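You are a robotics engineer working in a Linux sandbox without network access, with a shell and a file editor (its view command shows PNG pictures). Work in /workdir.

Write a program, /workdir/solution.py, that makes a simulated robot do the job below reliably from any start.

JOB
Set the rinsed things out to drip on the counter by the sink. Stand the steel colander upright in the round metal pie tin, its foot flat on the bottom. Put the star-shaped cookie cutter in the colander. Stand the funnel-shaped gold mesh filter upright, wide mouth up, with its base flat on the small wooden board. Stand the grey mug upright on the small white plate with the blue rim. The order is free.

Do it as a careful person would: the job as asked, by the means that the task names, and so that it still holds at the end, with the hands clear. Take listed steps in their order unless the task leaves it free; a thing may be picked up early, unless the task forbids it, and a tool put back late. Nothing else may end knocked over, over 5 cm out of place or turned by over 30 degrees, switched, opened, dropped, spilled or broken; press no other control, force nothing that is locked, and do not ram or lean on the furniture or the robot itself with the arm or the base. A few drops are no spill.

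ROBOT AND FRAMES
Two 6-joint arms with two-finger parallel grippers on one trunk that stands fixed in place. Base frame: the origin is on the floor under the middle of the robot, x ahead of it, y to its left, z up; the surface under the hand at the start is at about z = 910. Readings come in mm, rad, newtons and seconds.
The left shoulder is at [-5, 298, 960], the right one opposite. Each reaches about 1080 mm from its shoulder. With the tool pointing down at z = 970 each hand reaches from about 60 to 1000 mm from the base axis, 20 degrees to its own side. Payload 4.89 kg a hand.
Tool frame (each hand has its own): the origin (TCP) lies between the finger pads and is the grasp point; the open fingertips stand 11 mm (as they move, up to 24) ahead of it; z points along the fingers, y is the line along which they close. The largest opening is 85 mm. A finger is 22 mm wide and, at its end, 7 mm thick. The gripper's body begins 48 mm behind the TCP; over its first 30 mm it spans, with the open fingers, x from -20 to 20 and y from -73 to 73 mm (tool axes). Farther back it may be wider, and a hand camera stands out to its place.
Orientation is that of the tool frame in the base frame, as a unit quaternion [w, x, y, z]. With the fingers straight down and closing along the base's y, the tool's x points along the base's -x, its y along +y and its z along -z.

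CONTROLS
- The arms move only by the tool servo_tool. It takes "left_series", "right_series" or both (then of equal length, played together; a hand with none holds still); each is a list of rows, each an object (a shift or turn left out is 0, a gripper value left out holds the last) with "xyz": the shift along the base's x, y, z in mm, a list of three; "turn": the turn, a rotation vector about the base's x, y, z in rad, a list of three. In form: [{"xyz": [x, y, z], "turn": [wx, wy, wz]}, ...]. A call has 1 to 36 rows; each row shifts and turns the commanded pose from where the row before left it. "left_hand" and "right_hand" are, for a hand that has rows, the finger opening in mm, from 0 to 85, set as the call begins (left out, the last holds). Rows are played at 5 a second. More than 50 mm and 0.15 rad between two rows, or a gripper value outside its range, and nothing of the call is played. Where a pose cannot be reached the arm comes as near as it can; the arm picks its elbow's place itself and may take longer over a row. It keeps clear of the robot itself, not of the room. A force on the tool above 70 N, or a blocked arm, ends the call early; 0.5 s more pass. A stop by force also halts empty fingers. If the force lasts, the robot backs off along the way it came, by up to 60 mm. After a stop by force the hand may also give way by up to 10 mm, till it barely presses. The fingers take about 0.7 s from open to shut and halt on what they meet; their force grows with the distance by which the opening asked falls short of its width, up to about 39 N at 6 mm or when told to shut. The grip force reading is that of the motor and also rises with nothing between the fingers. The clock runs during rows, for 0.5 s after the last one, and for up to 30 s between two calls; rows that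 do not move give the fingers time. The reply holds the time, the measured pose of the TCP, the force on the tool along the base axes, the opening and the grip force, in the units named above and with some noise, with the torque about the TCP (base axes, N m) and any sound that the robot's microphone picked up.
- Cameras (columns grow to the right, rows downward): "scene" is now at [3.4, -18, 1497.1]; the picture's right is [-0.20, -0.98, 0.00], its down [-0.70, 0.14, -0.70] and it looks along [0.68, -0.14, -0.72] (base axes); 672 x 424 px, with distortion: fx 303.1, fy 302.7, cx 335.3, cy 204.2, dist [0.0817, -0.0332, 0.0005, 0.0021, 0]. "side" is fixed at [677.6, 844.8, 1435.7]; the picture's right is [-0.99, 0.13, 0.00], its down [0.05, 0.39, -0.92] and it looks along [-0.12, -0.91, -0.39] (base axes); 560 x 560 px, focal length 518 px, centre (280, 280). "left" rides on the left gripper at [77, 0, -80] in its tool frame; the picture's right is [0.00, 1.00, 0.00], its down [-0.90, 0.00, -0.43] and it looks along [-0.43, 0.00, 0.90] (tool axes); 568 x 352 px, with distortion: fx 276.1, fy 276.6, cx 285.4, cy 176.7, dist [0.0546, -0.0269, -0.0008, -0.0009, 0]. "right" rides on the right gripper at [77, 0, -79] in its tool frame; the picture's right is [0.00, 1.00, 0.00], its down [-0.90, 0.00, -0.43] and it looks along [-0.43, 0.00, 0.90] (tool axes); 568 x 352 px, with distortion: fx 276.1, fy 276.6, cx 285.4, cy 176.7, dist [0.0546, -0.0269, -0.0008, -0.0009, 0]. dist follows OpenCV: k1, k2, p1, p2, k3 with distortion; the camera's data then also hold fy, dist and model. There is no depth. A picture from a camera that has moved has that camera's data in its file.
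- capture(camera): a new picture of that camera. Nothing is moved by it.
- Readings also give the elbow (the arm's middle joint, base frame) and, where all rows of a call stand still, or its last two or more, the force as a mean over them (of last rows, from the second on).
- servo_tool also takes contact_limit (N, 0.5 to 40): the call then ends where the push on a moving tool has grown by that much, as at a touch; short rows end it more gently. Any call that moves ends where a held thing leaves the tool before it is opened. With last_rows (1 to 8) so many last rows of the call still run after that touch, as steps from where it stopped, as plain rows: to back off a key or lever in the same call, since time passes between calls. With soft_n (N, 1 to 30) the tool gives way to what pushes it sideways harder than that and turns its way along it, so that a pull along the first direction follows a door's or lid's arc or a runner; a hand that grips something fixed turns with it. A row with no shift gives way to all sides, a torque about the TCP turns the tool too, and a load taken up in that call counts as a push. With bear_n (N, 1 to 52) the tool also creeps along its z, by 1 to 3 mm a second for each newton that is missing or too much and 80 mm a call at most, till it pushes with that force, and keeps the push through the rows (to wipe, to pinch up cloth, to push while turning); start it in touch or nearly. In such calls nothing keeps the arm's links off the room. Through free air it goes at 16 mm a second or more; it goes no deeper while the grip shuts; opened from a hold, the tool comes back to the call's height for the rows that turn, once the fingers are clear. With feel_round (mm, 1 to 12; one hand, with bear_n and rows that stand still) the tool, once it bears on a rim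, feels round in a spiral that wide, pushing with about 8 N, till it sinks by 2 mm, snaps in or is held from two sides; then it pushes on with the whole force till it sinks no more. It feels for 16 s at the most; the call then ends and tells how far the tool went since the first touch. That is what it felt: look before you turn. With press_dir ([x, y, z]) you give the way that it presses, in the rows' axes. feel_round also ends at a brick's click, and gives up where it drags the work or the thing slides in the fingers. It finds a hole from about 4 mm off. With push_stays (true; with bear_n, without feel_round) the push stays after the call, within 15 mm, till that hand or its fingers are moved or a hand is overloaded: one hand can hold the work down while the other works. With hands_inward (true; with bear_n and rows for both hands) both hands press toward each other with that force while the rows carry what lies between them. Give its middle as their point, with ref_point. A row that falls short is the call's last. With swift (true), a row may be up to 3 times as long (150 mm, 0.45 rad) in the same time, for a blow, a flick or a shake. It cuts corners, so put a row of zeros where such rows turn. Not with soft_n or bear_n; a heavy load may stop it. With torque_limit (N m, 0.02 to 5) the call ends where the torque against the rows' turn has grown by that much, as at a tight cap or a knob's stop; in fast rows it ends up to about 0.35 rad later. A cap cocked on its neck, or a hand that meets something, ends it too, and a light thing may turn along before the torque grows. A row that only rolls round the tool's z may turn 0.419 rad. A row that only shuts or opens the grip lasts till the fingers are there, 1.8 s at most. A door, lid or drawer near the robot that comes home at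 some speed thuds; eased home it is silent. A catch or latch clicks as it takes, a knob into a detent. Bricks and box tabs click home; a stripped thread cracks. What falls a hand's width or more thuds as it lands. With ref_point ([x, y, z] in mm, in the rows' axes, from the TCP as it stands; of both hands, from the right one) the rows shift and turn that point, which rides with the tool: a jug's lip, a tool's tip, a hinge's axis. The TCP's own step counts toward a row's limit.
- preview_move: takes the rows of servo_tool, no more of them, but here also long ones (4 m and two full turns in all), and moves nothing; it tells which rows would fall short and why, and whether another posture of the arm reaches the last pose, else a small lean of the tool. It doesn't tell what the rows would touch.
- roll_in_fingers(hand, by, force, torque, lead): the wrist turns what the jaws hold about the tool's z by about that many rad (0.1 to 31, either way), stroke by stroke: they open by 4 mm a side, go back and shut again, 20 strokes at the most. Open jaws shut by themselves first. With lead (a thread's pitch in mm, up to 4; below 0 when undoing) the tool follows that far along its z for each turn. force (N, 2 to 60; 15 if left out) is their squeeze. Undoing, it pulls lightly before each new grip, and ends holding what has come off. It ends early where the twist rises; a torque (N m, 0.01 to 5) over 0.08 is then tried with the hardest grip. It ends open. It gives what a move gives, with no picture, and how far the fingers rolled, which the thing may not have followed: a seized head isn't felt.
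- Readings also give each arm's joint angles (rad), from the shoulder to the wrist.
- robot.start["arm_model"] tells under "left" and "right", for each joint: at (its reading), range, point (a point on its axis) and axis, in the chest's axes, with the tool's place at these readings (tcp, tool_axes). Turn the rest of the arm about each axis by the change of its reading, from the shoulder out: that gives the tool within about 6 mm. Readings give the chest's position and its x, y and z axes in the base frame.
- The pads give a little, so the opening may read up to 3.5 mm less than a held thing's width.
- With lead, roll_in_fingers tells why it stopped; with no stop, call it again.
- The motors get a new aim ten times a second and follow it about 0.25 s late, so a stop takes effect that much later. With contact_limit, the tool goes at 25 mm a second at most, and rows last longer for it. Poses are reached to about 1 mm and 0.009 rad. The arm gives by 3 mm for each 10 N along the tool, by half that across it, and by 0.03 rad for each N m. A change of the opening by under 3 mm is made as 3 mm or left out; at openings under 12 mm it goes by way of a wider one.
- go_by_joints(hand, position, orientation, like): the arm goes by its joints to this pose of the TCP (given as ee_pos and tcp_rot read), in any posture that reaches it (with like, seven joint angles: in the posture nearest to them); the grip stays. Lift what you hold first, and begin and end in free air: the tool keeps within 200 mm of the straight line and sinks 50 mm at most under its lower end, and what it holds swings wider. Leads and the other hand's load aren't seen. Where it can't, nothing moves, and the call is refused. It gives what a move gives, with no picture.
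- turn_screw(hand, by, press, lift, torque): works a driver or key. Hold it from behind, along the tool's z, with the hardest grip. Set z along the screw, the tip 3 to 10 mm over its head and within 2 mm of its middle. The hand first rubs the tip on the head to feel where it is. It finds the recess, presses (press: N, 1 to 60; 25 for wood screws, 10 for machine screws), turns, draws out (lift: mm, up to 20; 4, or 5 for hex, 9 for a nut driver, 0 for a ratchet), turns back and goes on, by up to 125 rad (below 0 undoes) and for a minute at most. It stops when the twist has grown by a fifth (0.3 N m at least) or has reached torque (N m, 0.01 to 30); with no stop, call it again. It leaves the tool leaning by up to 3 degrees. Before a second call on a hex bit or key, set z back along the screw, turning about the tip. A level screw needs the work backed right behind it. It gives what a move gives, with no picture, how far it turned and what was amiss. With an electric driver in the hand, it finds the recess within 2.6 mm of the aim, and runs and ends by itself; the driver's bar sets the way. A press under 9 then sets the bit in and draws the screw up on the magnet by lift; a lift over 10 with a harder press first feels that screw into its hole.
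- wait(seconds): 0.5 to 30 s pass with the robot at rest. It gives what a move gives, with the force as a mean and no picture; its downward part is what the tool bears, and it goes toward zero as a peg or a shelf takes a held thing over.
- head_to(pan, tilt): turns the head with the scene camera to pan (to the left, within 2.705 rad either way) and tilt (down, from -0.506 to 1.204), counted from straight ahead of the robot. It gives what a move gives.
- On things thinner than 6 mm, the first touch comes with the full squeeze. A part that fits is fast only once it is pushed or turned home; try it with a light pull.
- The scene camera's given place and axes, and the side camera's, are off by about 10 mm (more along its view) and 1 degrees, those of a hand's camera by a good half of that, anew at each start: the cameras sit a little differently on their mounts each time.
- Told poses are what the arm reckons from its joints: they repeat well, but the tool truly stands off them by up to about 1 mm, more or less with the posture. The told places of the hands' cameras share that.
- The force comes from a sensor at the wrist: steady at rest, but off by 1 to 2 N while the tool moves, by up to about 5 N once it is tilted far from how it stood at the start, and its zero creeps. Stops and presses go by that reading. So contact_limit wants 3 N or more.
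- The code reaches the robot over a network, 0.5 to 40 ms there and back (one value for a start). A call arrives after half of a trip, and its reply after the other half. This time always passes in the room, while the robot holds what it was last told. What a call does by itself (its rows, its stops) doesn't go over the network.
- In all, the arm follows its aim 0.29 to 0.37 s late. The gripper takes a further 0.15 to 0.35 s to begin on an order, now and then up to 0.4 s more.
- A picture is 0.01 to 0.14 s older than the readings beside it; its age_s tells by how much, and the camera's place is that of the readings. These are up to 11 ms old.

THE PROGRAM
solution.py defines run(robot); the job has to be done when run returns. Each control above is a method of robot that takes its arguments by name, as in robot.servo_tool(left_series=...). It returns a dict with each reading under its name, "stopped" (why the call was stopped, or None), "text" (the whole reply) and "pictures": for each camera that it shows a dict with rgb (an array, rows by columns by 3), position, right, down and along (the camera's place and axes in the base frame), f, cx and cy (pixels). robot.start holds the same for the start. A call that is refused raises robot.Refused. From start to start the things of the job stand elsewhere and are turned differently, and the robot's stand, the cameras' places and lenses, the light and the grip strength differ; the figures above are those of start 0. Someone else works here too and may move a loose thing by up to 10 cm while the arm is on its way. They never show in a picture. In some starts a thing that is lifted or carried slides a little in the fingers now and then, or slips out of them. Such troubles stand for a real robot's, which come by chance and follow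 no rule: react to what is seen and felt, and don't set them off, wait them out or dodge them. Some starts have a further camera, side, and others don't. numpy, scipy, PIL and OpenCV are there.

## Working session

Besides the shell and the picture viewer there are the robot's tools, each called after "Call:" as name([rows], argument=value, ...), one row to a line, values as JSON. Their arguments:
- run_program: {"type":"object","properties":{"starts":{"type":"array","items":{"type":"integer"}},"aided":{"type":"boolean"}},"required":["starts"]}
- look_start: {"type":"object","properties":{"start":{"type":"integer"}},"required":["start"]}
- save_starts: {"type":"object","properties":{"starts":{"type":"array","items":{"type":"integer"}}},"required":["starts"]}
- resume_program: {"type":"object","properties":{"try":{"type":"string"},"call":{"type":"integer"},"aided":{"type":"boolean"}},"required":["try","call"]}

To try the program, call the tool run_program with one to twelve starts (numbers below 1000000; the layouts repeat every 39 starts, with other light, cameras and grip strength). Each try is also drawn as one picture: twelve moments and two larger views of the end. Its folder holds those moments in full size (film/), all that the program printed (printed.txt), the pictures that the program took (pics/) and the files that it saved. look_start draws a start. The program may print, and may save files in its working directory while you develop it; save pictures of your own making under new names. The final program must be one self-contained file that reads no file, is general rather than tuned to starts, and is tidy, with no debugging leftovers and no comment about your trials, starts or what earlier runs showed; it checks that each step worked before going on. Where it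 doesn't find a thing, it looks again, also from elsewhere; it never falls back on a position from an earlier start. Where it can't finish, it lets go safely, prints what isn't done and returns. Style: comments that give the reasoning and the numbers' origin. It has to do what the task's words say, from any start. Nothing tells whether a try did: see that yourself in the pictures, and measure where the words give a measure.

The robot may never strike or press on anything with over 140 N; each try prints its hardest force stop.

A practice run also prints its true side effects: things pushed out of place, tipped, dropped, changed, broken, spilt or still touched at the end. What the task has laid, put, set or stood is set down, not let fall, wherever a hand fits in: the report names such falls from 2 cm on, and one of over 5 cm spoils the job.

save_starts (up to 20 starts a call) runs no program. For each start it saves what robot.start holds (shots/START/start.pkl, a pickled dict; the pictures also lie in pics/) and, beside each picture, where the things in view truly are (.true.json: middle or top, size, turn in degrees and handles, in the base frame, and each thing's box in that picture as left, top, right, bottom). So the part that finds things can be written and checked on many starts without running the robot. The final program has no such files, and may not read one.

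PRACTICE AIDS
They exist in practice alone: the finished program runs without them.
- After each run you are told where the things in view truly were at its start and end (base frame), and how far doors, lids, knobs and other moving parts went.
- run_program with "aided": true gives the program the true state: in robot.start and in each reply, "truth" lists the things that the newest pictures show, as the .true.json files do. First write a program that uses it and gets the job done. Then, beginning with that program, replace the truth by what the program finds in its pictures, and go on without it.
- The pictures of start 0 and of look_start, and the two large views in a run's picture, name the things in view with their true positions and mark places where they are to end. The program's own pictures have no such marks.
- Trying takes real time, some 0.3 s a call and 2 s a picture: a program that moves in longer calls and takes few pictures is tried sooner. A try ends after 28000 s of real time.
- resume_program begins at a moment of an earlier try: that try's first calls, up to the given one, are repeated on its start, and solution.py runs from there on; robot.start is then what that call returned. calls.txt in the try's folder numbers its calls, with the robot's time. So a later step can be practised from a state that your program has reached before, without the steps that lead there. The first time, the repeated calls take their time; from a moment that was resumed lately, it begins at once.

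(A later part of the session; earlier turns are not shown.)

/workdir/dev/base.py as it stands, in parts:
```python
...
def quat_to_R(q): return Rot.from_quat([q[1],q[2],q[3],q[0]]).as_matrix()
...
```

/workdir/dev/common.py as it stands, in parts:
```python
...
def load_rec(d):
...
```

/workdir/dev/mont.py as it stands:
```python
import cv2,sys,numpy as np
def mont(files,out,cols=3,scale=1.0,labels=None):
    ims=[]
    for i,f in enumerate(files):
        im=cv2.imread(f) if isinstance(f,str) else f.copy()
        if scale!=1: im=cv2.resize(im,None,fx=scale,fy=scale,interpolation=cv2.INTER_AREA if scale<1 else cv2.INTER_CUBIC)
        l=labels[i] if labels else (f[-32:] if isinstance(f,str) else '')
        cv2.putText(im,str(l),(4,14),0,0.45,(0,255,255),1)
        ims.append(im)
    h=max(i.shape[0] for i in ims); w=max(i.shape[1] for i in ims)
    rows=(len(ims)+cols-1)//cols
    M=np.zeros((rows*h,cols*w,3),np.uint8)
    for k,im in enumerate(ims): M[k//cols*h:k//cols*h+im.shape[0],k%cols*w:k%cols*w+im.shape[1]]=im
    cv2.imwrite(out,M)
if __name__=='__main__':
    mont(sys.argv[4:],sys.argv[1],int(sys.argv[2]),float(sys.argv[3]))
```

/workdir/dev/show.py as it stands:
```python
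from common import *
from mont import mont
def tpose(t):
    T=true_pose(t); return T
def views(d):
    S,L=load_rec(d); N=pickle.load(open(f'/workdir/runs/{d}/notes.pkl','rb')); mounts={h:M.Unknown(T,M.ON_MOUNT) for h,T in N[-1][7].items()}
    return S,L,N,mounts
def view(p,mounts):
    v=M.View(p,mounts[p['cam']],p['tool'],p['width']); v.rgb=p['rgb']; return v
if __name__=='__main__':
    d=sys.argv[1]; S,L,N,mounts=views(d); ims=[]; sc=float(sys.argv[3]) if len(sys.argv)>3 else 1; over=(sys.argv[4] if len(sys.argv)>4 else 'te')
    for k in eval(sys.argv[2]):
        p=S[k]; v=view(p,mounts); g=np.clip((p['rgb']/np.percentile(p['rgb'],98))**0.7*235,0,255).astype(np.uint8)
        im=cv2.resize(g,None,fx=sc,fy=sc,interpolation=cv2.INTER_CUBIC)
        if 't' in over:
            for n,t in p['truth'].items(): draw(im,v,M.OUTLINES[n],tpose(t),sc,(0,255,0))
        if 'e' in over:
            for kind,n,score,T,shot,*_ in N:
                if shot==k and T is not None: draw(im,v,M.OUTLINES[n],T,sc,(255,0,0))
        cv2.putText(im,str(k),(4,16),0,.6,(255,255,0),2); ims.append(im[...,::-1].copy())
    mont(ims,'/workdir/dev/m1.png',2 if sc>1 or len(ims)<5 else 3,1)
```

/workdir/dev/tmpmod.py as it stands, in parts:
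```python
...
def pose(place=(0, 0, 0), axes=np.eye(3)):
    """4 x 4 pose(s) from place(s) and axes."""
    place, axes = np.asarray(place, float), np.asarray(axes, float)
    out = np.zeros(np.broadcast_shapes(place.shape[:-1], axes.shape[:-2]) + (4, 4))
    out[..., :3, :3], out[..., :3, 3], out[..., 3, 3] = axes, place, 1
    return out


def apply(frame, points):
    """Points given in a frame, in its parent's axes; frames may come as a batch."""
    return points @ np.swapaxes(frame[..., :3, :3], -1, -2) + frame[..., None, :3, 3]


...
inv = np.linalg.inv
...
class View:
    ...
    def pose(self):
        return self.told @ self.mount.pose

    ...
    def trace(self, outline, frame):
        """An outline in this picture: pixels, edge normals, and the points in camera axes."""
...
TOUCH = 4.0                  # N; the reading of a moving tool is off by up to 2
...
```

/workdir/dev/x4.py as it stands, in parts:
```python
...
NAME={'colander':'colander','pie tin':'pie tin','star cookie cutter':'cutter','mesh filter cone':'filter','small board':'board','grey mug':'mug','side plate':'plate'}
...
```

Call:
run_program(starts=[1,2,4,5,6,7], aided=true)

```text
start 1: the program ran to its end; ended at 272 s after 152 calls; force stops 0; side effects: none; picture: runs/010_start1/film.png
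truly, at the start (base frame, mm): mesh filter cone middle [856.0, -306.0, 945.0], turned 20.0 degrees; small board middle [871.0, -542.0, 916.0], turned 162.0 degrees; colander middle [523.0, -27.0, 972.0], turned -175.0 degrees; pie tin middle [514.0, -350.0, 927.0], turned 170.0 degrees; star cookie cutter middle [691.0, -344.0, 920.0], turned 168.0 degrees; grey mug middle [894.0, 218.0, 969.0], turned 110.0 degrees; side plate middle [810.0, 17.0, 918.0], turned 35.0 degrees
truly, at the end (base frame, mm): mesh filter cone middle [868.0, -541.0, 957.0], turned 23.0 degrees; small board middle [871.0, -542.0, 916.0], turned 162.0 degrees; colander middle [515.0, -332.0, 976.0], turned -179.0 degrees; pie tin middle [512.0, -332.0, 927.0], turned 168.0 degrees; star cookie cutter middle [509.0, -355.0, 946.0], turned 117.0 degrees; grey mug middle [824.0, 28.0, 965.0], turned 39.0 degrees; side plate middle [810.0, 17.0, 918.0], turned 35.0 degrees; dishwasher dial middle [372.0, -385.0, 762.0], turned to -0.0 degrees (shut 0.0, open 210.0)
truly, parts that move: dishwasher dial turns from 0 (shut) to 210 (open) degrees: -0 at the start, -0 to -0 on the way, -0 at the end; faucet spout turns from 0 (shut) to 95 (open) degrees: 0 at the start, 0 to 0 on the way, 0 at the end; cold tap turns from 0 (shut) to 80 (open) degrees: 0 at the start, 0 to 0 on the way, 0 at the end; hot tap turns from 0 (shut) to 80 (open) degrees: 0 at the start, 0 to 0 on the way, 0 at the end; sink light switch turns from -18 (shut) to 18 (open) degrees: -18 at the start, -18 to -18 on the way, -18 at the end; disposal switch turns from -18 (shut) to 18 (open) degrees: -18 at the start, -18 to -18 on the way, -18 at the end; dishwasher start button slides from 0 (shut) to 2 (open) mm: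 -0 at the start, -0 to -0 on the way, -0 at the end; microwave door turns from 0 (shut) to 100 (open) degrees: 0 at the start, 0 to 0 on the way, 0 at the end
colander: the pie tin is not seen where it should be
cutter: there is no room to take the cutter to the colander
not done: the cutter is not known to be on the colander

start 2: the program ran to its end; ended at 178 s after 100 calls; force stops 0; side effects: none; picture: runs/010_start2/film.png
truly, at the start (base frame, mm): mesh filter cone middle [873.0, -148.0, 945.0], turned -88.0 degrees; small board middle [779.0, -408.0, 916.0], turned 12.0 degrees; colander middle [488.0, 68.0, 972.0], turned -3.0 degrees; pie tin middle [505.0, -341.0, 927.0], turned 14.0 degrees; star cookie cutter middle [593.0, -545.0, 920.0], turned -148.0 degrees; grey mug middle [894.0, 222.0, 969.0], turned 110.0 degrees; side plate middle [802.0, 43.0, 918.0], turned -92.0 degrees
truly, at the end (base frame, mm): mesh filter cone middle [783.0, -408.0, 957.0], turned -103.0 degrees; small board middle [779.0, -408.0, 916.0], turned 12.0 degrees; colander middle [504.0, -341.0, 976.0], turned -1.0 degrees; pie tin middle [505.0, -341.0, 927.0], turned 14.0 degrees; star cookie cutter middle [503.0, -343.0, 946.0], turned -132.0 degrees; grey mug middle [795.0, 60.0, 965.0], turned 111.0 degrees; side plate middle [802.0, 43.0, 918.0], turned -92.0 degrees; dishwasher dial middle [372.0, -385.0, 762.0], turned to -0.0 degrees (shut 0.0, open 210.0)
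truly, parts that move: dishwasher dial turns from 0 (shut) to 210 (open) degrees: -0 at the start, -0 to -0 on the way, -0 at the end; faucet spout turns from 0 (shut) to 95 (open) degrees: 0 at the start, 0 to 0 on the way, 0 at the end; cold tap turns from 0 (shut) to 80 (open) degrees: 0 at the start, 0 to 0 on the way, 0 at the end; hot tap turns from 0 (shut) to 80 (open) degrees: 0 at the start, 0 to 0 on the way, 0 at the end; sink light switch turns from -18 (shut) to 18 (open) degrees: -18 at the start, -18 to -18 on the way, -18 at the end; disposal switch turns from -18 (shut) to 18 (open) degrees: -18 at the start, -18 to -18 on the way, -18 at the end; dishwasher start button slides from 0 (shut) to 2 (open) mm: -0 at the start, -0 to -0 on the way, -0 at the end; microwave door turns from 0 (shut) to 100 (open) degrees: 0 at the start, 0 to 0 on the way, 0 at the end
filter: there is no clear way

start 4: the program ran to its end; ended at 231 s after 127 calls; force stops 0; side effects: pie tin was pushed out of place; picture: runs/010_start4/film.png
truly, at the start (base frame, mm): mesh filter cone middle [765.0, -266.0, 945.0], turned -85.0 degrees; small board middle [833.0, -549.0, 916.0], turned -166.0 degrees; colander middle [483.0, -63.0, 972.0], turned -170.0 degrees; pie tin middle [517.0, -398.0, 927.0], turned 67.0 degrees; star cookie cutter middle [435.0, -596.0, 920.0], turned -151.0 degrees; grey mug middle [844.0, 167.0, 969.0], turned 110.0 degrees; side plate middle [798.0, -97.0, 918.0], turned -11.0 degrees
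truly, at the end (base frame, mm): mesh filter cone middle [831.0, -552.0, 957.0], turned -132.0 degrees; small board middle [833.0, -549.0, 916.0], turned -166.0 degrees; colander middle [551.0, -560.0, 976.0], turned -161.0 degrees; pie tin middle [544.0, -556.0, 927.0], turned 83.0 degrees; star cookie cutter middle [560.0, -549.0, 946.0], turned -145.0 degrees; grey mug middle [796.0, -80.0, 965.0], turned 100.0 degrees; side plate middle [798.0, -97.0, 918.0], turned -11.0 degrees; dishwasher dial middle [322.0, -435.0, 762.0], turned to -0.0 degrees (shut 0.0, open 210.0)
truly, parts that move: dishwasher dial turns from 0 (shut) to 210 (open) degrees: -0 at the start, -0 to -0 on the way, -0 at the end; faucet spout turns from 0 (shut) to 95 (open) degrees: 0 at the start, 0 to 0 on the way, 0 at the end; cold tap turns from 0 (shut) to 80 (open) degrees: 0 at the start, 0 to 0 on the way, 0 at the end; hot tap turns from 0 (shut) to 80 (open) degrees: 0 at the start, 0 to 0 on the way, 0 at the end; sink light switch turns from -18 (shut) to 18 (open) degrees: -18 at the start, -18 to -18 on the way, -18 at the end; disposal switch turns from -18 (shut) to 18 (open) degrees: -18 at the start, -18 to -18 on the way, -18 at the end; dishwasher start button slides from 0 (shut) to 2 (open) mm: -0 at the start, -0 to -0 on the way, -0 at the end; microwave door turns from 0 (shut) to 100 (open) degrees: 0 at the start, 0 to 0 on the way, 0 at the end
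colander: the pie tin is not seen where it should be
cutter: the cutter is not seen where it should be
not done: the cutter is not known to be on the colander

start 5: the program ran to its end; ended at 276 s after 152 calls; force stops 0; side effects: none; picture: runs/010_start5/film.png
truly, at the start (base frame, mm): mesh filter cone middle [750.0, -220.0, 945.0], turned -90.0 degrees; small board middle [790.0, -460.0, 916.0], turned 97.0 degrees; colander middle [502.0, -53.0, 972.0], turned 118.0 degrees; pie tin middle [459.0, -478.0, 927.0], turned -175.0 degrees; star cookie cutter middle [862.0, -588.0, 920.0], turned 19.0 degrees; grey mug middle [894.0, 181.0, 969.0], turned 110.0 degrees; side plate middle [871.0, -53.0, 918.0], turned -178.0 degrees
truly, at the end (base frame, mm): mesh filter cone middle [791.0, -459.0, 957.0], turned -90.0 degrees; small board middle [790.0, -460.0, 916.0], turned 97.0 degrees; colander middle [462.0, -478.0, 976.0], turned 121.0 degrees; pie tin middle [459.0, -478.0, 927.0], turned -175.0 degrees; star cookie cutter middle [465.0, -477.0, 946.0], turned 31.0 degrees; grey mug middle [869.0, -37.0, 965.0], turned 98.0 degrees; side plate middle [871.0, -53.0, 918.0], turned -178.0 degrees; dishwasher dial middle [372.0, -435.0, 762.0], turned to 0.0 degrees (shut 0.0, open 210.0)
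truly, parts that move: dishwasher dial turns from 0 (shut) to 210 (open) degrees: 0 at the start, 0 to 0 on the way, 0 at the end; faucet spout turns from 0 (shut) to 95 (open) degrees: 0 at the start, 0 to 0 on the way, 0 at the end; cold tap turns from 0 (shut) to 80 (open) degrees: 0 at the start, 0 to 0 on the way, 0 at the end; hot tap turns from 0 (shut) to 80 (open) degrees: 0 at the start, 0 to 0 on the way, 0 at the end; sink light switch turns from -18 (shut) to 18 (open) degrees: -18 at the start, -18 to -18 on the way, -18 at the end; disposal switch turns from -18 (shut) to 18 (open) degrees: -18 at the start, -18 to -18 on the way, -18 at the end; dishwasher start button slides from 0 (shut) to 2 (open) mm: -0 at the start, -0 to -0 on the way, -0 at the end; microwave door turns from 0 (shut) to 100 (open) degrees: 0 at the start, 0 to 0 on the way, 0 at the end
cutter: the cutter is not seen where it should be
colander: there is no room to take the colander to the pie tin
filter: the filter is not seen where it should be

start 6: the program ran to its end; ended at 176 s after 99 calls; force stops 0; side effects: none; picture: runs/010_start6/film.png
truly, at the start (base frame, mm): mesh filter cone middle [750.0, -170.0, 945.0], turned -90.0 degrees; small board middle [820.0, -362.0, 916.0], turned -60.0 degrees; colander middle [500.0, -35.0, 972.0], turned 110.0 degrees; pie tin middle [525.0, -362.0, 927.0], turned 14.0 degrees; star cookie cutter middle [640.0, -533.0, 920.0], turned -90.0 degrees; grey mug middle [895.0, 280.0, 969.0], turned -140.0 degrees; side plate middle [789.0, 33.0, 918.0], turned -112.0 degrees
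truly, at the end (base frame, mm): mesh filter cone middle [820.0, -362.0, 957.0], turned -89.0 degrees; small board middle [820.0, -362.0, 916.0], turned -60.0 degrees; colander middle [526.0, -362.0, 976.0], turned 112.0 degrees; pie tin middle [525.0, -362.0, 927.0], turned 14.0 degrees; star cookie cutter middle [528.0, -364.0, 946.0], turned -29.0 degrees; grey mug middle [773.0, 29.0, 965.0], turned -172.0 degrees; side plate middle [789.0, 33.0, 918.0], turned -112.0 degrees; dishwasher dial middle [372.0, -385.0, 762.0], turned to 0.0 degrees (shut 0.0, open 210.0)
truly, parts that move: dishwasher dial turns from 0 (shut) to 210 (open) degrees: 0 at the start, 0 to 0 on the way, 0 at the end; faucet spout turns from 0 (shut) to 95 (open) degrees: 0 at the start, 0 to 0 on the way, 0 at the end; cold tap turns from 0 (shut) to 80 (open) degrees: 0 at the start, 0 to 0 on the way, 0 at the end; hot tap turns from 0 (shut) to 80 (open) degrees: 0 at the start, 0 to 0 on the way, 0 at the end; sink light switch turns from -18 (shut) to 18 (open) degrees: -18 at the start, -18 to -18 on the way, -18 at the end; disposal switch turns from -18 (shut) to 18 (open) degrees: -18 at the start, -18 to -18 on the way, -18 at the end; dishwasher start button slides from 0 (shut) to 2 (open) mm: -0 at the start, -0 to -0 on the way, -0 at the end; microwave door turns from 0 (shut) to 100 (open) degrees: 0 at the start, 0 to 0 on the way, 0 at the end

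start 7: the program ran to its end; ended at 247 s after 112 calls; force stops 0; side effects: none; picture: runs/010_start7/film.png
truly, at the start (base frame, mm): mesh filter cone middle [771.0, -570.0, 945.0], turned -80.0 degrees; small board middle [700.0, -770.0, 916.0], turned 0.0 degrees; colander middle [464.0, -466.0, 972.0], turned 171.0 degrees; pie tin middle [490.0, -770.0, 927.0], turned -90.0 degrees; star cookie cutter middle [686.0, -949.0, 920.0], turned -161.0 degrees; grey mug middle [845.0, -104.0, 969.0], turned -180.0 degrees; side plate middle [820.0, -331.0, 918.0], turned 77.0 degrees; glass cabinet left door middle [624.0, -474.0, 1677.0], turned to 0.0 degrees (shut 0.0, open 105.0); faucet spout middle [789.0, 111.0, 1135.0], turned to 0.0 degrees (shut 0.0, open 95.0)
truly, at the end (base frame, mm): mesh filter cone middle [698.0, -773.0, 957.0], turned -108.0 degrees; small board middle [700.0, -770.0, 916.0], turned 0.0 degrees; colander middle [491.0, -768.0, 976.0], turned 169.0 degrees; pie tin middle [490.0, -770.0, 927.0], turned -90.0 degrees; star cookie cutter middle [688.0, -951.0, 920.0], turned -157.0 degrees; grey mug middle [803.0, -323.0, 965.0], turned 152.0 degrees; side plate middle [820.0, -331.0, 918.0], turned 77.0 degrees; dishwasher start button middle [331.0, -400.0, 775.0], slid to -0.0 (shut 0.0, open 2.0); round griddle middle [596.0, 391.0, 866.0], turned -90.0 degrees
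truly, parts that move: glass cabinet left door turns from 0 (shut) to 105 (open) degrees: 0 at the start, 0 to 0 on the way, 0 at the end; faucet spout turns from 0 (shut) to 95 (open) degrees: 0 at the start, 0 to 0 on the way, 0 at the end; dishwasher start button slides from 0 (shut) to 2 (open) mm: -0 at the start, -0 to -0 on the way, -0 at the end; cold tap turns from 0 (shut) to 80 (open) degrees: 0 at the start, 0 to 0 on the way, 0 at the end; sink light switch turns from -18 (shut) to 18 (open) degrees: -18 at the start, -18 to -18 on the way, -18 at the end; disposal switch turns from -18 (shut) to 18 (open) degrees: -18 at the start, -18 to -18 on the way, -18 at the end; microwave door turns from 0 (shut) to 100 (open) degrees: 0 at the start, 0 to 0 on the way, 0 at the end; dishwasher dial turns from 0 (shut) to 210 (open) degrees: -0 at the start, -0 to -0 on the way, -0 at the end
cutter: there is no room to take the cutter to the colander
cutter: there is no clear way
not done: the cutter is not known to be on the colander
```

```bash
cd /workdir; cat > dev/tr.sh <<'EOF'
#!/bin/bash
# tr.sh run from_call to_call
awk -v a=$2 -v b=$3 '{n=substr($1,2)+0; if(n>=a&&n<=b)print}' /workdir/runs/$1/trace.txt | sed -E "s/\{'(left|right)_hand': [0-9.]+\}//; s/\{'contact_limit': ([0-9.]+)\}/c\1/; s/stopped in row ([0-9]+).*changed.*/TOUCH r\1/; s/, / /g; s/ lean 0.0//; s/ tilt 0//; s/  +/ /g" | grep -v -E "w8[45]" | cut -c1-${4:-200}
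EOF
chmod +x dev/tr.sh; grep -n "load colander" runs/010_start4/trace.txt | head -3 | cut -c1-30; dev/tr.sh 010_start4 42 80; echo; dev/tr.sh 010_start1 42 66
```

```text
44:#43 p17 load colander 1.00 
46:#45 p18 load colander 1.01 
49:#48 p19 load colander 0.48 
#42 t81.0 r n1 -> [423.0 -156.7 1030.5] F[-1.6 0.9 0.1] w6.4 
#43 p17 load colander 1.00 at [483.5 -64.0 913.3] yaw 9 lean 0.5 err [-1.7 0.5 2.8] true yaw -172 tilt 1
#44 t82.9 r n5 -> [423.3 -158.6 1050.0] F[-1.0 0.0 -3.9] w6.4 
#45 p18 load colander 1.01 at [479.6 -67.8 934.5] yaw 10 lean 1.7 err [-4.4 -0.4 5.0] true yaw -172 tilt 2
#46 t85.9 r n11 -> [440.4 -326.2 1070.7] F[-1.2 1.1 -4.0] w6.4 
#47 t88.8 r n11 -> [459.2 -492.5 1071.6] F[-1.0 1.4 -3.3] w6.1 
#48 p19 load colander 0.48 at [518.7 -398.1 958.1] yaw 10 lean 1.4 err [6.2 0.3 35.5] true yaw -171 tilt 10
#48 p19 confirm pie tin -0.19 at [514.8 -396.9 911.6] yaw 4 err [-29.2 159.1 1.6] true yaw 83
#48 p19 find pie tin 0.42 at [636.4 -470.3 910.0] yaw 0 err [92.4 85.7 -0.0] true yaw 83
#49 t96.4 r n23 c4.0 -> [441.3 -326.3 1069.4] F[-0.4 -0.1 -3.3] w6.1 
#50 t101.0 r n24 c4.0 -> [430.2 -241.9 1059.0] F[-1.2 1.0 -1.2] w6.1 TOUCH r14
#51 p20 load colander 0.15 at [491.5 -147.1 947.0] yaw 10 lean 1.6 err [2.8 -1.3 30.5] true yaw -171 tilt 6
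#52 t102.3 r n3 c4.0 -> [429.7 -241.9 1059.6] F[-0.9 0.2 -1.1] w6.1 
#53 t104.1 r n7 c4.0 -> [430.3 -240.8 1043.0] F[-0.7 0.9 -0.9] w6.7 TOUCH r6
#54 t105.6 r n1 -> [430.3 -240.9 1043.0] F[-0.4 0.3 -0.2] w44.2 
#55 t108.5 r n9 c8.0 -> [420.0 -256.3 1089.2] F[-0.5 -0.4 -1.0] w44.2 
#56 t113.4 r n19 -> [617.0 -332.3 1124.5] F[-1.2 0.2 -0.9] w30.1 
#57 t115.3 r n6 -> [687.4 -275.2 1017.4] F[-0.7 -0.4 -1.0] w30.1 
#58 p21 confirm filter 1.53 at [766.7 -265.8 910.2] yaw 5 err [1.7 0.2 -0.3] true yaw -85
#59 t117.4 r n7 c4.0 -> [690.9 -288.0 1019.0] F[-0.4 -0.2 -0.7] w30.1 
#60 t120.3 r n9 c4.0 -> [712.7 -264.6 980.1] F[-1.3 -0.7 -0.4] w30.1 
#61 p22 confirm filter 1.39 at [765.3 -266.4 910.5] yaw 14 err [0.3 -0.4 0.0] true yaw -85
#62 t122.3 r n6 c4.0 -> [711.4 -273.1 981.5] F[-0.8 -0.1 -1.0] w30.1 
#63 t123.5 r n1 -> [711.4 -273.1 981.6] F[-0.9 0.0 -1.1] w4.8 
#64 p23 load filter 1.32 at [766.4 -265.0 911.1] yaw 13 lean 0.9 err [0.8 1.0 0.6] true yaw -84 tilt 1
#65 t125.3 r n5 -> [712.5 -273.6 1001.6] F[-0.6 -0.4 -1.8] w4.8 
#66 p24 load filter 1.28 at [766.6 -264.6 930.6] yaw 13 lean 0.3 err [1.4 1.3 0.1] true yaw -84
#67 t129.2 r n16 -> [788.8 -517.3 1007.9] F[-0.3 -0.2 -1.7] w3.8 
#68 p25 load filter 1.39 at [833.4 -548.7 931.1] yaw -31 lean 1.8 err [1.3 -0.8 0.6] true yaw -130 tilt 2
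#68 p25 confirm board 1.26 at [833.0 -551.5 912.0] yaw 15 err [0.0 -2.5 2.0] true yaw -166
#69 t130.6 r n3 c4.0 -> [788.7 -516.6 1006.4] F[-0.1 0.1 -2.2] w3.8 
#70 t131.8 r n3 c4.0 -> [788.3 -518.4 1005.1] F[0.2 -0.2 -1.5] w3.8 
#71 t134.4 r n14 c4.0 -> [788.0 -517.9 997.1] F[-0.2 -0.1 -0.1] w3.8 TOUCH r10
#72 p26 load filter 1.40 at [833.2 -553.0 922.9] yaw -32 lean 1.8 err [1.4 -0.2 0.3] true yaw -130 tilt 1
#72 p26 touch filter -2.47 at [833.2 -553.0 922.9] yaw -32 lean 1.8 err [1.4 -0.2 0.3] true yaw -130 tilt 1
#72 p26 confirm board 1.22 at [832.3 -551.6 912.3] yaw 15 err [-0.7 -2.6 2.3] true yaw -166
#73 t135.9 r n1 -> [787.9 -517.9 997.1] F[-0.1 -0.2 -1.4] w30.1 
#74 t138.8 r n9 c8.0 -> [757.7 -523.5 1035.4] F[-0.1 0.2 -1.3] w30.1 
#75 p27 confirm filter 1.63 at [830.7 -553.5 923.5] yaw -23 err [-0.3 -1.5 1.0] true yaw -132
#78 t149.0 l n17 -> [794.0 139.1 1121.3] F[-0.1 -0.7 -2.0] w33.6 
#79 t150.5 l n4 -> [793.7 140.6 1052.2] F[0.6 -1.2 -1.4] w33.6 
#80 p28 confirm mug 1.29 at [848.8 149.8 920.0] yaw 111 err [-1.8 0.3 -1.5] true yaw 110

#42 t83.8 r n1 -> [425.7 28.9 1029.8] F[2.0 2.2 -1.6] w6.4 
#43 p17 load colander 1.01 at [517.9 -32.7 912.6] yaw 4 lean 0.9 err [-0.6 2.2 2.1] true yaw 180 tilt 1
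#44 t85.5 r n5 -> [425.0 27.4 1049.7] F[0.3 1.5 -5.5] w6.4 
#45 p18 load colander 1.22 at [516.1 -34.5 932.1] yaw 3 lean 1.1 err [-2.2 0.4 1.6] true yaw 179 tilt 1
#46 t88.4 r n11 -> [424.9 -129.5 1073.8] F[0.6 2.2 -4.4] w6.4 
#47 t91.0 r n10 -> [423.4 -287.5 1072.3] F[2.0 1.7 -5.2] w6.0 
#48 p19 load colander 1.06 at [502.3 -350.1 950.0] yaw 1 lean 4.6 err [-7.2 -0.4 9.3] true yaw 179 tilt 3
#48 p19 confirm pie tin 0.00 at [513.8 -351.2 909.1] yaw 5 err [-0.2 -1.2 -0.9] true yaw 170
#48 p19 find pie tin 0.52 at [469.5 -248.9 910.0] yaw 0 err [-44.5 101.1 0.0] true yaw 170
#49 t98.5 r n22 c4.0 -> [424.8 -128.2 1069.7] F[1.3 1.0 -5.3] w6.0 
#50 t105.6 r n23 c4.0 -> [427.6 28.9 1047.0] F[1.1 0.8 -5.0] w6.4 
#51 p20 load colander 0.99 at [516.5 -34.0 933.1] yaw 3 lean 0.7 err [-8.4 0.2 8.6] true yaw -180 tilt 1
#52 t106.9 r n3 c4.0 -> [427.9 30.1 1046.1] F[1.3 0.5 -4.6] w6.4 
#53 t108.5 r n5 c4.0 -> [427.3 31.0 1033.6] F[1.8 2.2 -4.0] w6.0 TOUCH r5
#54 t109.9 r n1 -> [427.3 31.0 1033.6] F[1.5 1.9 -1.7] w44.0 
#55 t112.7 r n9 c8.0 -> [408.7 41.5 1078.2] F[1.3 1.6 -1.9] w44.0 
#56 t114.6 r n4 -> [408.8 41.1 1148.6] F[1.6 1.1 -2.0] w30.0 
#57 t118.0 r n14 -> [753.0 -248.4 1070.8] F[-0.1 3.0 -0.9] w30.0 
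#58 t119.4 r n4 -> [796.7 -254.9 1018.0] F[0.1 2.3 -1.2] w30.0 
#59 p21 confirm filter 1.69 at [856.4 -307.0 909.5] yaw -16 err [0.4 -1.0 -1.0] true yaw 20
#60 t121.7 r n8 c4.0 -> [808.7 -244.4 1017.3] F[0.5 1.6 -2.2] w30.0 
#61 t124.5 r n9 c4.0 -> [838.1 -256.1 979.9] F[0.7 1.8 -1.3] w30.0 
#62 p22 confirm filter 1.57 at [856.6 -306.8 909.6] yaw -6 err [0.6 -0.8 -0.9] true yaw 20
#63 t126.6 r n7 c4.0 -> [829.7 -259.6 979.5] F[0.4 2.6 -0.9] w30.0 
#64 t128.0 r n1 -> [829.8 -259.6 979.3] F[0.6 2.2 -1.3] w4.4 
#65 p23 load filter 1.52 at [859.3 -307.6 910.1] yaw -6 lean 1.8 err [1.9 -1.7 -0.4] true yaw 21 tilt 1
#66 t129.7 r n5 -> [830.9 -260.9 1001.3] F[0.3 2.3 -2.3] w4.4 
```

```bash
cd /workdir && cat > dev/t_slide.py <<'EOF'
from show import *
from scipy.spatial.transform import Rotation as Rot
for d in sorted(glob.glob('/workdir/runs/'+sys.argv[1]),key=lambda d:int(d.split('start')[1])):
    d=os.path.basename(d); S,L=load_rec(d); cur={}
    for i,(n,a,o) in enumerate(L):
        if n!='capture':
            st=o; 
            for h in M.INWARD:
                if h+'_hand' in a and a[h+'_hand']>1: cur.pop(h,None)
                if a.get(h+'_hand')==0: cur[h]=None
            if o['stopped'] and 'changed by as much' not in o['stopped']: print('  ',d,i+1,o['stopped'][:200])
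            continue
        h=a['camera']
        if h not in cur: continue
        T=M.pose(st[h+'_ee_pos'],quat_to_R(st[h+'_tcp_rot'])); tr={NAME[t['name']]:t for t in o['truth'] if t['name'] in NAME and NAME[t['name']] in M.GOALS}
        if not tr: continue
        if cur[h] is None:
            w=st[h+'_width']; nm='cutter' if w>30 else min((k for k in tr if k!='cutter'),key=lambda k:np.linalg.norm(np.array(tr[k]['centre'])-T[:3,3]))
            cur[h]=(nm,M.apply(M.inv(T),np.array([tr[nm]['centre']]))[0],w,tr[nm]['yaw']); continue
        nm,c0,w0,_=cur[h]
        if nm not in tr: print('  ',d,i+1,nm,'out of view'); continue
        t=tr[nm]; c=M.apply(M.inv(T),np.array([t['centre']]))[0]
        if np.linalg.norm(c-c0)>3.5: print(d,f'#{i+1}',nm,'tool-frame shift',c-c0,'world',T[:3,:3]@(c-c0),'tilt',t['tilt'],'foot',t['foot_top_z'][0],'w',w0,'->',st[h+'_width'],'F',st[h+'_finger_force'],'tq',np.round(st[h+'_wrist_torque'],2).tolist())
EOF
python dev/t_slide.py '010_*'; python dev/show.py 010_start4 "[17,18,19,20]" 1.2 e
```

```text
010_start1 #48 colander tool-frame shift [ 0.7  5.  10.7] world [ -1.3  -0.2 -11.8] tilt 3 foot 930.0 w 6.4 -> 6.0 F 38.1 tq [-0.09, 0.49, -0.12]
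010_start1 #51 colander tool-frame shift [ 0.8  5.2 10.8] world [ -0.5  -0.7 -12. ] tilt 1 foot 920.0 w 6.4 -> 6.4 F 38.8 tq [0.08, 0.41, -0.07]
   010_start1 108 stopped in row 1 (left hand): the held thing left the tool; the commanded pose is now the measured one
010_start1 #111 colander tool-frame shift [-5.5  0.4 19.4] world [  0.2   0.3 -20.2] tilt 0 foot 910.0 w 8.0 -> 7.6 F 38.8 tq [0.08, 0.07, -0.04]
010_start1 #114 colander tool-frame shift [-21.3  -1.8 103.8] world [  -0.7   -6.7 -105.8] tilt 0 foot 910.0 w 8.0 -> 7.6 F 38.6 tq [-0.03, -0.01, 0.01]
010_start1 #117 colander tool-frame shift [ 5.3 -1.3  2.7] world [-1.5 -5.8 -1.3] tilt 0 foot 910.0 w 8.0 -> 7.6 F 38.3 tq [0.0, -0.01, 0.03]
010_start1 #119 colander tool-frame shift [-21.9  -1.7 103.8] world [  -1.3   -6.1 -105.9] tilt 0 foot 910.0 w 8.0 -> 7.6 F 39.1 tq [0.03, -0.04, 0.01]
010_start1 #122 colander tool-frame shift [-5.2 -0.2 19.7] world [ -0.   -0.2 -20.4] tilt 0 foot 910.0 w 8.0 -> 7.6 F 38.5 tq [0.07, 0.09, -0.01]
010_start1 #144 colander tool-frame shift [ 0.6 -1.6  4.7] world [-0.6  0.4 -5. ] tilt 1 foot 950.0 w 6.4 -> 6.4 F 38.2 tq [-0.68, 0.06, -0.08]
010_start1 #148 colander tool-frame shift [ 0.1 -1.9  4.3] world [-0.2 -0.1 -4.7] tilt 0 foot 914.0 w 6.4 -> 6.4 F 38.5 tq [-0.78, 0.02, -0.08]
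010_start4 #48 colander tool-frame shift [  9.6 -18.   28.2] world [-11.4   0.4 -32.9] tilt 10 foot 892.0 w 6.4 -> 6.1 F 22.8 tq [-0.32, -0.05, -0.01]
010_start4 #51 colander tool-frame shift [  4.4 -11.9  23.6] world [ -4.9   0.8 -26.3] tilt 6 foot 898.0 w 6.4 -> 6.1 F 22.5 tq [0.1, -0.2, 0.1]
010_start4 #68 filter tool-frame shift [1.6 2.1 4.7] world [ 0.9  0.8 -5.3] tilt 2 foot 927.0 w 4.8 -> 3.8 F 19.4 tq [0.02, -0.13, 0.04]
010_start4 #72 filter tool-frame shift [1.7 1.  3.2] world [ 0.6 -0.3 -3.7] tilt 1 foot 921.0 w 4.8 -> 3.8 F 20.0 tq [0.01, -0.14, 0.03]
010_start7 #96 mug tool-frame shift [-1.4  1.2  6.1] world [ 4.2 -2.9 -3.8] tilt 4 foot 935.0 w 8.5 -> 7.6 F 24.7 tq [-0.01, 0.02, 0.09]
010_start7 #100 mug tool-frame shift [-1.4  0.4  6.1] world [ 3.5 -3.2 -4.1] tilt 0 foot 917.0 w 8.5 -> 7.6 F 24.9 tq [0.06, 0.08, 0.13]
```

View /workdir/dev/m1.png

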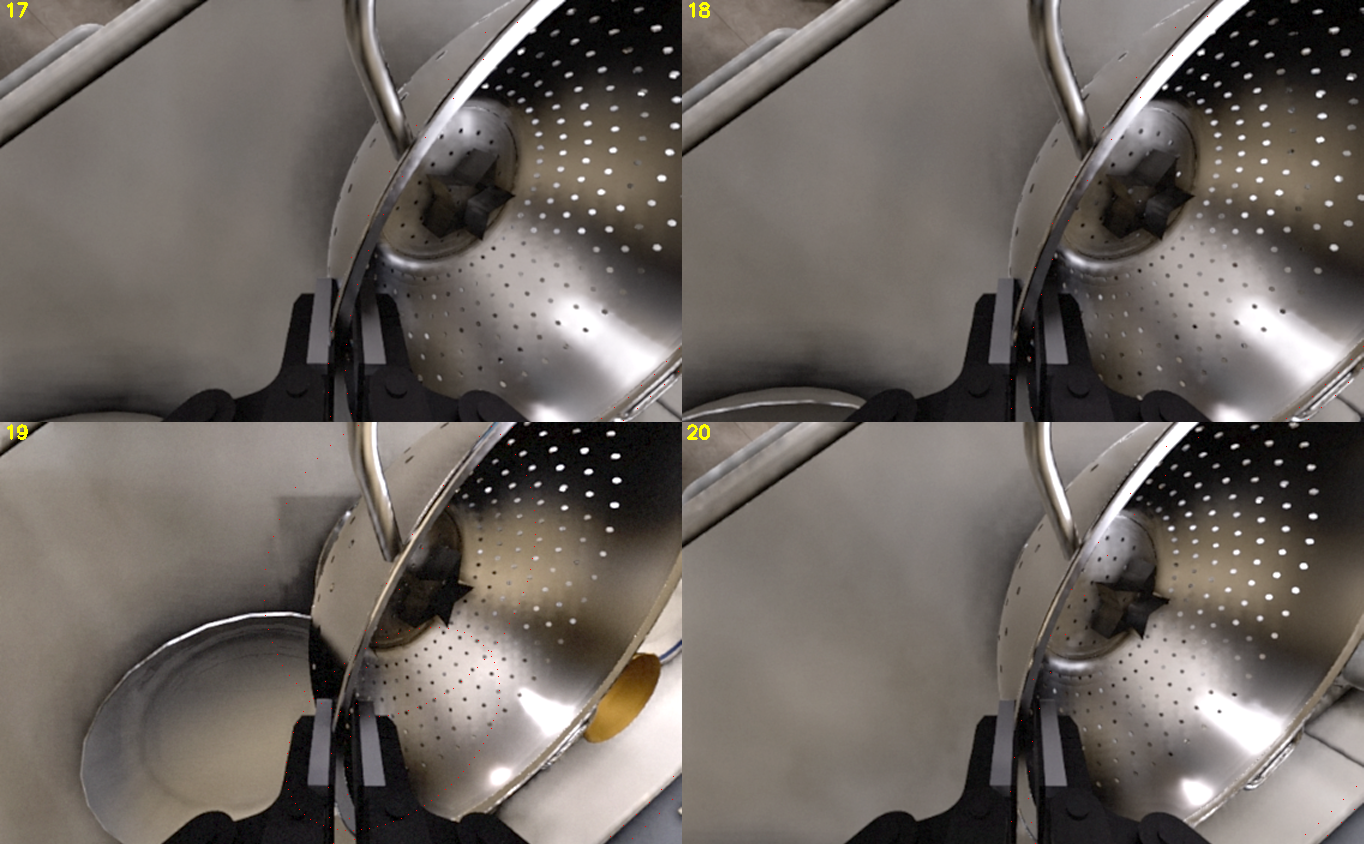

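```bash
cd /workdir && dev/tr.sh 010_start1 96 126 150 | grep -v handle; echo; dev/tr.sh 010_start1 139 160 150| grep -v handle; python - <<'EOF'
import sys; sys.path.insert(0,'/workdir/dev')
from show import *
for d,h,a,b in (('010_start4','right',42,54),('010_start1','right',42,54),('010_start1','left',103,110),('010_start7','left',90,101)):
    S,L=load_rec(d); print(d,[(i+1,o[h+'_width'],o[h+'_finger_force']) for i,(n,_,o) in enumerate(L) if a<=i+1<=b and n!='capture'])
S,L=load_rec('010_start1'); print(L[107][2]['text'][-400:])
EOF
```

```text
#96 p34 confirm mug 1.51 at [808.1 16.5 917.2] yaw 38 err [-1.2 0.1 -0.3] true yaw 39
#100 p35 find colander 1.71 at [524.9 -34.6 909.7] yaw 0 err [-0.1 0.4 0.2] true yaw 179
#101 t185.0 l n10 -> [423.6 -27.9 1095.9] F[0.2 -0.6 0.1] w76.4 
#102 t186.8 l n6 -> [532.6 -28.2 1017.1] F[0.4 -0.4 -0.4] w76.4 
#103 p36 confirm cutter 1.00 at [523.1 -36.8 943.1] yaw 20 lean 0.2 err [1.1 -0.8 11.1] true yaw 163
#104 t188.3 l n4 c4.0 -> [539.6 -32.9 1017.5] F[-0.1 -0.7 -0.3] w76.4 
#105 t191.2 l n9 c4.0 -> [527.3 -32.6 969.2] F[0.2 -0.5 -0.2] w76.4 
#106 p37 confirm cutter 0.97 at [519.6 -37.8 943.0] yaw 21 lean 0.2 err [-2.5 -1.8 11.0] true yaw 163
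#107 t192.5 l n3 c4.0 -> [523.2 -33.2 969.2] F[0.2 -0.9 -0.2] w76.4 
#108 t194.0 l n1 -> [523.0 -32.8 968.1] F[0.2 -0.1 0.8] w8.0 stopped in row 1 (left hand): the held thing left the tool; the commanded pose is now the
#110 t195.7 l n5 -> [522.8 -33.1 988.3] F[0.3 -0.4 -0.8] w7.6 
#112 t199.0 l n13 -> [523.5 -29.4 988.3] F[-0.1 -0.7 -0.1] w7.6 
#113 t201.0 l n7 -> [522.8 -28.9 1073.9] F[-0.1 0.1 -0.9] w7.6 
#114 p40 confirm colander 1.35 at [525.2 -34.8 910.0] yaw 0 err [0.2 0.2 0.5] true yaw 179
#115 t202.3 l n3 c4.0 -> [523.6 -30.0 1073.4] F[-0.3 0.0 0.1] w7.6 
#116 t207.5 l n16 c4.0 -> [523.6 -29.8 969.4] F[-0.1 0.0 -0.1] w7.6 TOUCH r16
#117 p41 touch cutter 10.94 at [525.4 -35.1 943.4] yaw 81 lean 0.3 err [-6.7 9.8 10.4] true yaw -175 tilt 2
#118 t211.4 l n16 -> [523.4 -29.5 1074.0] F[-0.4 -0.3 -0.5] w7.6 
#120 t215.9 l n13 c4.0 -> [523.8 -29.8 987.6] F[-0.4 -0.2 -0.1] w7.6 
#121 t221.3 l n24 c4.0 -> [523.0 -32.6 988.5] F[0.6 -0.4 -0.5] w7.6 
#123 t222.6 l n3 c4.0 -> [523.1 -32.6 988.6] F[0.4 -0.4 -0.3] w7.6 
#124 t224.0 l n4 c4.0 -> [523.1 -32.7 974.3] F[0.0 -0.4 0.0] w7.6 
#125 t225.9 l n14 c4.0 -> [522.8 -32.9 970.1] F[0.3 -0.7 0.4] w7.6 TOUCH r7
#126 t227.5 l n1 -> [522.9 -32.9 970.1] F[0.2 -0.5 -0.6] w76.4 

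#139 p48 load colander 1.30 at [525.5 -35.1 909.7] yaw 179 lean 0.5 err [0.9 0.0 -0.8] true yaw -180
#140 t254.5 r n5 -> [489.3 -142.1 1050.2] F[-1.0 1.2 -2.4] w6.4 
#141 p49 load colander 1.34 at [524.5 -37.0 927.2] yaw 179 lean 1.0 err [0.4 0.1 -0.3] true yaw -179 tilt 1
#142 t256.9 r n8 -> [485.4 -242.8 1078.5] F[-1.6 2.4 -2.1] w6.4 
#143 t260.2 r n12 -> [476.8 -439.8 1078.1] F[-0.7 1.2 -1.5] w6.4 
#144 p50 load colander 0.89 at [506.7 -335.2 958.4] yaw -179 lean 1.3 err [-3.7 -1.9 4.9] true yaw -179 tilt 1
#144 p50 confirm pie tin 1.50 at [511.2 -333.3 910.2] yaw 2 err [-0.8 -1.3 0.2] true yaw 168
#145 t261.4 r n3 c4.0 -> [480.6 -440.7 1076.6] F[-1.3 1.8 -1.8] w6.4 
#146 t263.8 r n7 c4.0 -> [480.2 -440.2 1036.6] F[-1.0 2.5 -0.6] w6.4 
#147 t265.2 r n14 c4.0 -> [480.1 -440.4 1036.5] F[-0.9 2.0 -0.1] w6.4 TOUCH r4
#148 p51 load colander 1.13 at [512.2 -334.3 915.8] yaw -180 lean 0.6 err [-2.6 -1.7 1.3] true yaw -179
#148 p51 touch colander 4.27 at [512.2 -334.3 915.8] yaw -180 lean 0.6 err [-2.6 -1.7 1.3] true yaw -179
#148 p51 confirm pie tin 1.42 at [511.4 -333.4 910.3] yaw 3 err [-0.6 -1.4 0.3] true yaw 168
#149 t266.7 r n1 -> [480.1 -440.5 1036.5] F[-0.6 1.9 2.4] w44.0 
#150 t269.5 r n9 c8.0 -> [474.9 -458.4 1082.3] F[-0.5 2.6 1.3] w44.0 
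#151 p52 confirm colander 1.35 at [514.5 -332.8 914.6] yaw -179 err [-0.5 -0.8 1.1] true yaw -179
010_start4 [(42, 6.4, 22.8), (44, 6.4, 22.8), (46, 6.4, 22.4), (47, 6.1, 22.8), (49, 6.1, 22.4), (50, 6.1, 22.5), (52, 6.1, 22.4), (53, 6.7, 22.6), (54, 44.2, 0.0)]
010_start1 [(42, 6.4, 38.8), (44, 6.4, 38.9), (46, 6.4, 38.0), (47, 6.0, 38.1), (49, 6.0, 38.4), (50, 6.4, 38.8), (52, 6.4, 38.2), (53, 6.0, 38.3), (54, 44.0, 0.2)]
010_start1 [(104, 76.4, 0.0), (105, 76.4, 0.0), (107, 76.4, 0.2), (108, 8.0, 18.8), (110, 7.6, 38.8)]
010_start7 [(91, 85.1, 0.0), (93, 85.1, 0.0), (95, 85.1, 0.0), (97, 85.1, 0.0), (98, 85.1, 0.0), (99, 85.1, 0.0), (101, 85.1, 0.2)]
 [-0.251, -0.681, 0.0, 2.07, 1.391, 1.571, -0.005]
right_elbow: [-196.9, -347.1, 1289.9]
left joints allow a turn about the tool's z of: [3.491, -2.443]
chest position: [0.1, -0.1, 960.1]
chest axes: [[1.0, 0.0, -0.0002], [0.0, 1.0, -0.0001], [0.0002, 0.0001, 1.0]]
head pan, tilt: [-0.094, 0.653]
stopped in row 1 (left hand): the held thing left the tool; the commanded pose is now the measured one
```

```bash
cd /workdir && dev/tr.sh 010_start5 18 30 130 | grep -v -E "handle|find (pl|pi|bo|mu)"; grep -E "(confirm|find) (filter|cutter)" runs/010_start5/trace.txt | sed -n '4,30p' | cut -c1-125; echo; grep -E "confirm|load" runs/010_start2/trace.txt | awk '{printf "%s %s %s | ",$3,$4,$5}'; echo;  grep -E "confirm|load" runs/010_start6/trace.txt | awk '{printf "%s %s %s | ",$3,$4,$5}'; echo; grep -E "cutter" runs/010_start7/trace.txt | cut -c1-120; grep -E "cutter" runs/010_start4/trace.txt | tail -5| cut -c1-120
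```

```text
#18 p7 find colander 1.72 at [500.4 -53.4 910.2] yaw -5 err [-1.6 -0.4 0.7] true yaw 118
#18 p7 find filter 1.59 at [749.0 -221.3 910.5] yaw 0 err [-1.0 -1.3 -0.0] true yaw -90
#18 p7 find cutter 1.50 at [859.2 -591.1 910.1] yaw 16 err [-2.8 -3.1 0.1] true yaw 19
#21 t45.7 r n11 -> [369.1 -306.2 1039.3] F[-1.8 -2.4 -0.5] w76.5 
#22 t50.4 r n20 -> [625.4 -516.6 996.0] F[0.5 1.3 0.5] w76.5 
#23 t53.7 r n13 -> [853.7 -558.6 979.3] F[1.9 2.4 0.9] w76.5 
#24 p9 confirm cutter 1.04 at [860.0 -587.5 910.0] yaw 22 err [-2.0 0.5 0.0] true yaw 19
#25 t55.5 r n5 c4.0 -> [851.5 -555.4 980.1] F[1.8 2.5 0.0] w76.5 
#26 t58.4 r n9 c4.0 -> [860.4 -578.5 936.4] F[1.5 2.5 0.5] w76.0 
#27 p10 confirm cutter 0.72 at [864.3 -587.1 910.0] yaw 32 err [2.3 0.9 0.0] true yaw 19
#28 t60.4 r n6 c4.0 -> [863.1 -579.0 936.6] F[1.3 2.5 0.3] w76.5 
#29 t62.3 r n1 -> [863.1 -578.9 936.8] F[1.6 2.7 0.5] w52.0 
#27 p10 confirm cutter 0.72 at [864.3, -587.1, 910.0] yaw 32 lean 0.0 err [2.3, 0.9, 0.0] true yaw 19 tilt 0
#43 p15 confirm cutter 0.70 at [500.4, -53.3, 933.0] yaw 29 lean 0.0 err [-3.6, -1.3, 1.0] true yaw 28 tilt 0
#75 p26 confirm filter 0.16 at [748.0, -221.1, 910.5] yaw 2 lean 0.0 err [47.0, 29.9, 0.0] true yaw -89 tilt 0
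#104 p36 find cutter 0.75 at [413.0, -62.7, 932.5] yaw 58 lean 0.0 err [-94.0, -12.7, 0.5] true yaw 28 tilt 0
#106 p37 find cutter 1.03 at [501.6, -53.7, 932.4] yaw 25 lean 0.0 err [-5.4, -3.7, 0.4] true yaw 28 tilt 0
#133 p47 find filter 1.72 at [671.9, -269.9, 909.9] yaw -1 lean 0.0 err [-0.1, -0.9, -0.6] true yaw -89 tilt 0
#135 p48 confirm filter 1.61 at [671.7, -268.8, 910.1] yaw 0 lean 0.0 err [-0.3, 0.2, -0.4] true yaw -89 tilt 0
#137 p49 confirm filter 1.58 at [671.9, -268.5, 910.3] yaw -0 lean 0.0 err [-0.1, 0.5, -0.2] true yaw -89 tilt 0
#150 p54 confirm filter 1.49 at [790.8, -459.0, 922.1] yaw 0 lean 0.0 err [-0.2, -0.0, -0.4] true yaw -90 tilt 0

confirm cutter 2.56 | confirm cutter 2.08 | confirm colander 1.19 | confirm cutter 1.16 | confirm colander 1.51 | confirm colander 1.21 | load colander 1.24 | load colander 1.26 | load colander 1.12 | confirm pie tin | load colander 1.12 | confirm pie tin | confirm colander 1.39 | confirm mug 1.46 | confirm mug 1.35 | load mug 1.42 | load mug 1.44 | load mug 1.18 | confirm plate 1.43 | load mug 1.34 | confirm plate 1.47 | confirm mug 1.25 | confirm filter 1.62 | confirm filter 1.58 | load filter 1.46 | load filter 1.61 | load filter 1.49 | confirm board 1.14 | load filter 1.43 | confirm board 1.18 | confirm filter 1.45 | 
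confirm cutter 2.30 | confirm cutter 2.14 | confirm colander 1.39 | confirm cutter 1.68 | confirm colander 1.34 | confirm colander 1.21 | load colander 0.96 | load colander 0.98 | load colander 0.94 | confirm pie tin | load colander 0.90 | confirm pie tin | confirm colander 1.38 | confirm filter 1.76 | confirm filter 1.60 | load filter 1.44 | load filter 1.45 | load filter 1.36 | confirm board 1.28 | load filter 1.43 | confirm board 1.27 | confirm filter 1.60 | confirm mug 1.38 | confirm mug 1.74 | load mug 1.67 | load mug 1.60 | load mug 1.20 | confirm plate 1.38 | load mug 1.40 | confirm plate 1.33 | confirm mug 1.29 | 
#17 p7 find cutter 1.74 at [689.9, -947.2, 909.9] yaw 55 lean 0.0 err [3.9, 1.8, -0.1] true yaw -161 tilt 0
#20 p8 confirm cutter 1.47 at [688.2, -946.5, 909.8] yaw 56 lean 0.0 err [2.2, 2.5, -0.2] true yaw -161 tilt 0
#22 p9 confirm cutter 1.10 at [689.5, -947.5, 909.8] yaw 55 lean 0.0 err [3.5, 1.5, -0.2] true yaw -161 tilt 0
#32 p13 touch cutter 6.49 at [464.2, -465.1, 939.3] yaw 41 lean 0.1 err [2.2, 3.9, 1.3] true yaw -171 tilt 11
#107 p38 find cutter 0.83 at [692.9, -951.6, 910.0] yaw 56 lean 0.0 err [4.9, -0.6, 0.0] true yaw -157 tilt 0
#109 p39 find cutter 1.16 at [691.1, -947.8, 910.0] yaw 57 lean 0.0 err [3.1, 3.2, -0.0] true yaw -157 tilt 0
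#20 p8 confirm cutter 2.74 at [439.3, -595.9, 909.9] yaw 65 lean 0.0 err [4.3, 0.1, -0.1] true yaw -151 tilt 0
#22 p9 confirm cutter 2.22 at [439.6, -595.8, 909.8] yaw 65 lean 0.0 err [4.6, 0.2, -0.2] true yaw -151 tilt 0
#33 p13 touch cutter 2.20 at [484.8, -62.9, 934.9] yaw 65 lean 0.2 err [2.8, 0.1, 0.9] true yaw -153 tilt 4
#36 p14 confirm cutter 1.52 at [485.6, -62.0, 932.6] yaw 63 lean 0.0 err [3.6, 1.0, 0.6] true yaw -153 tilt 0
#101 p36 confirm cutter 0.59 at [497.4, -143.4, 952.6] yaw 64 lean 0.4 err [-7.6, -10.4, 20.6] true yaw -156 tilt 0
```

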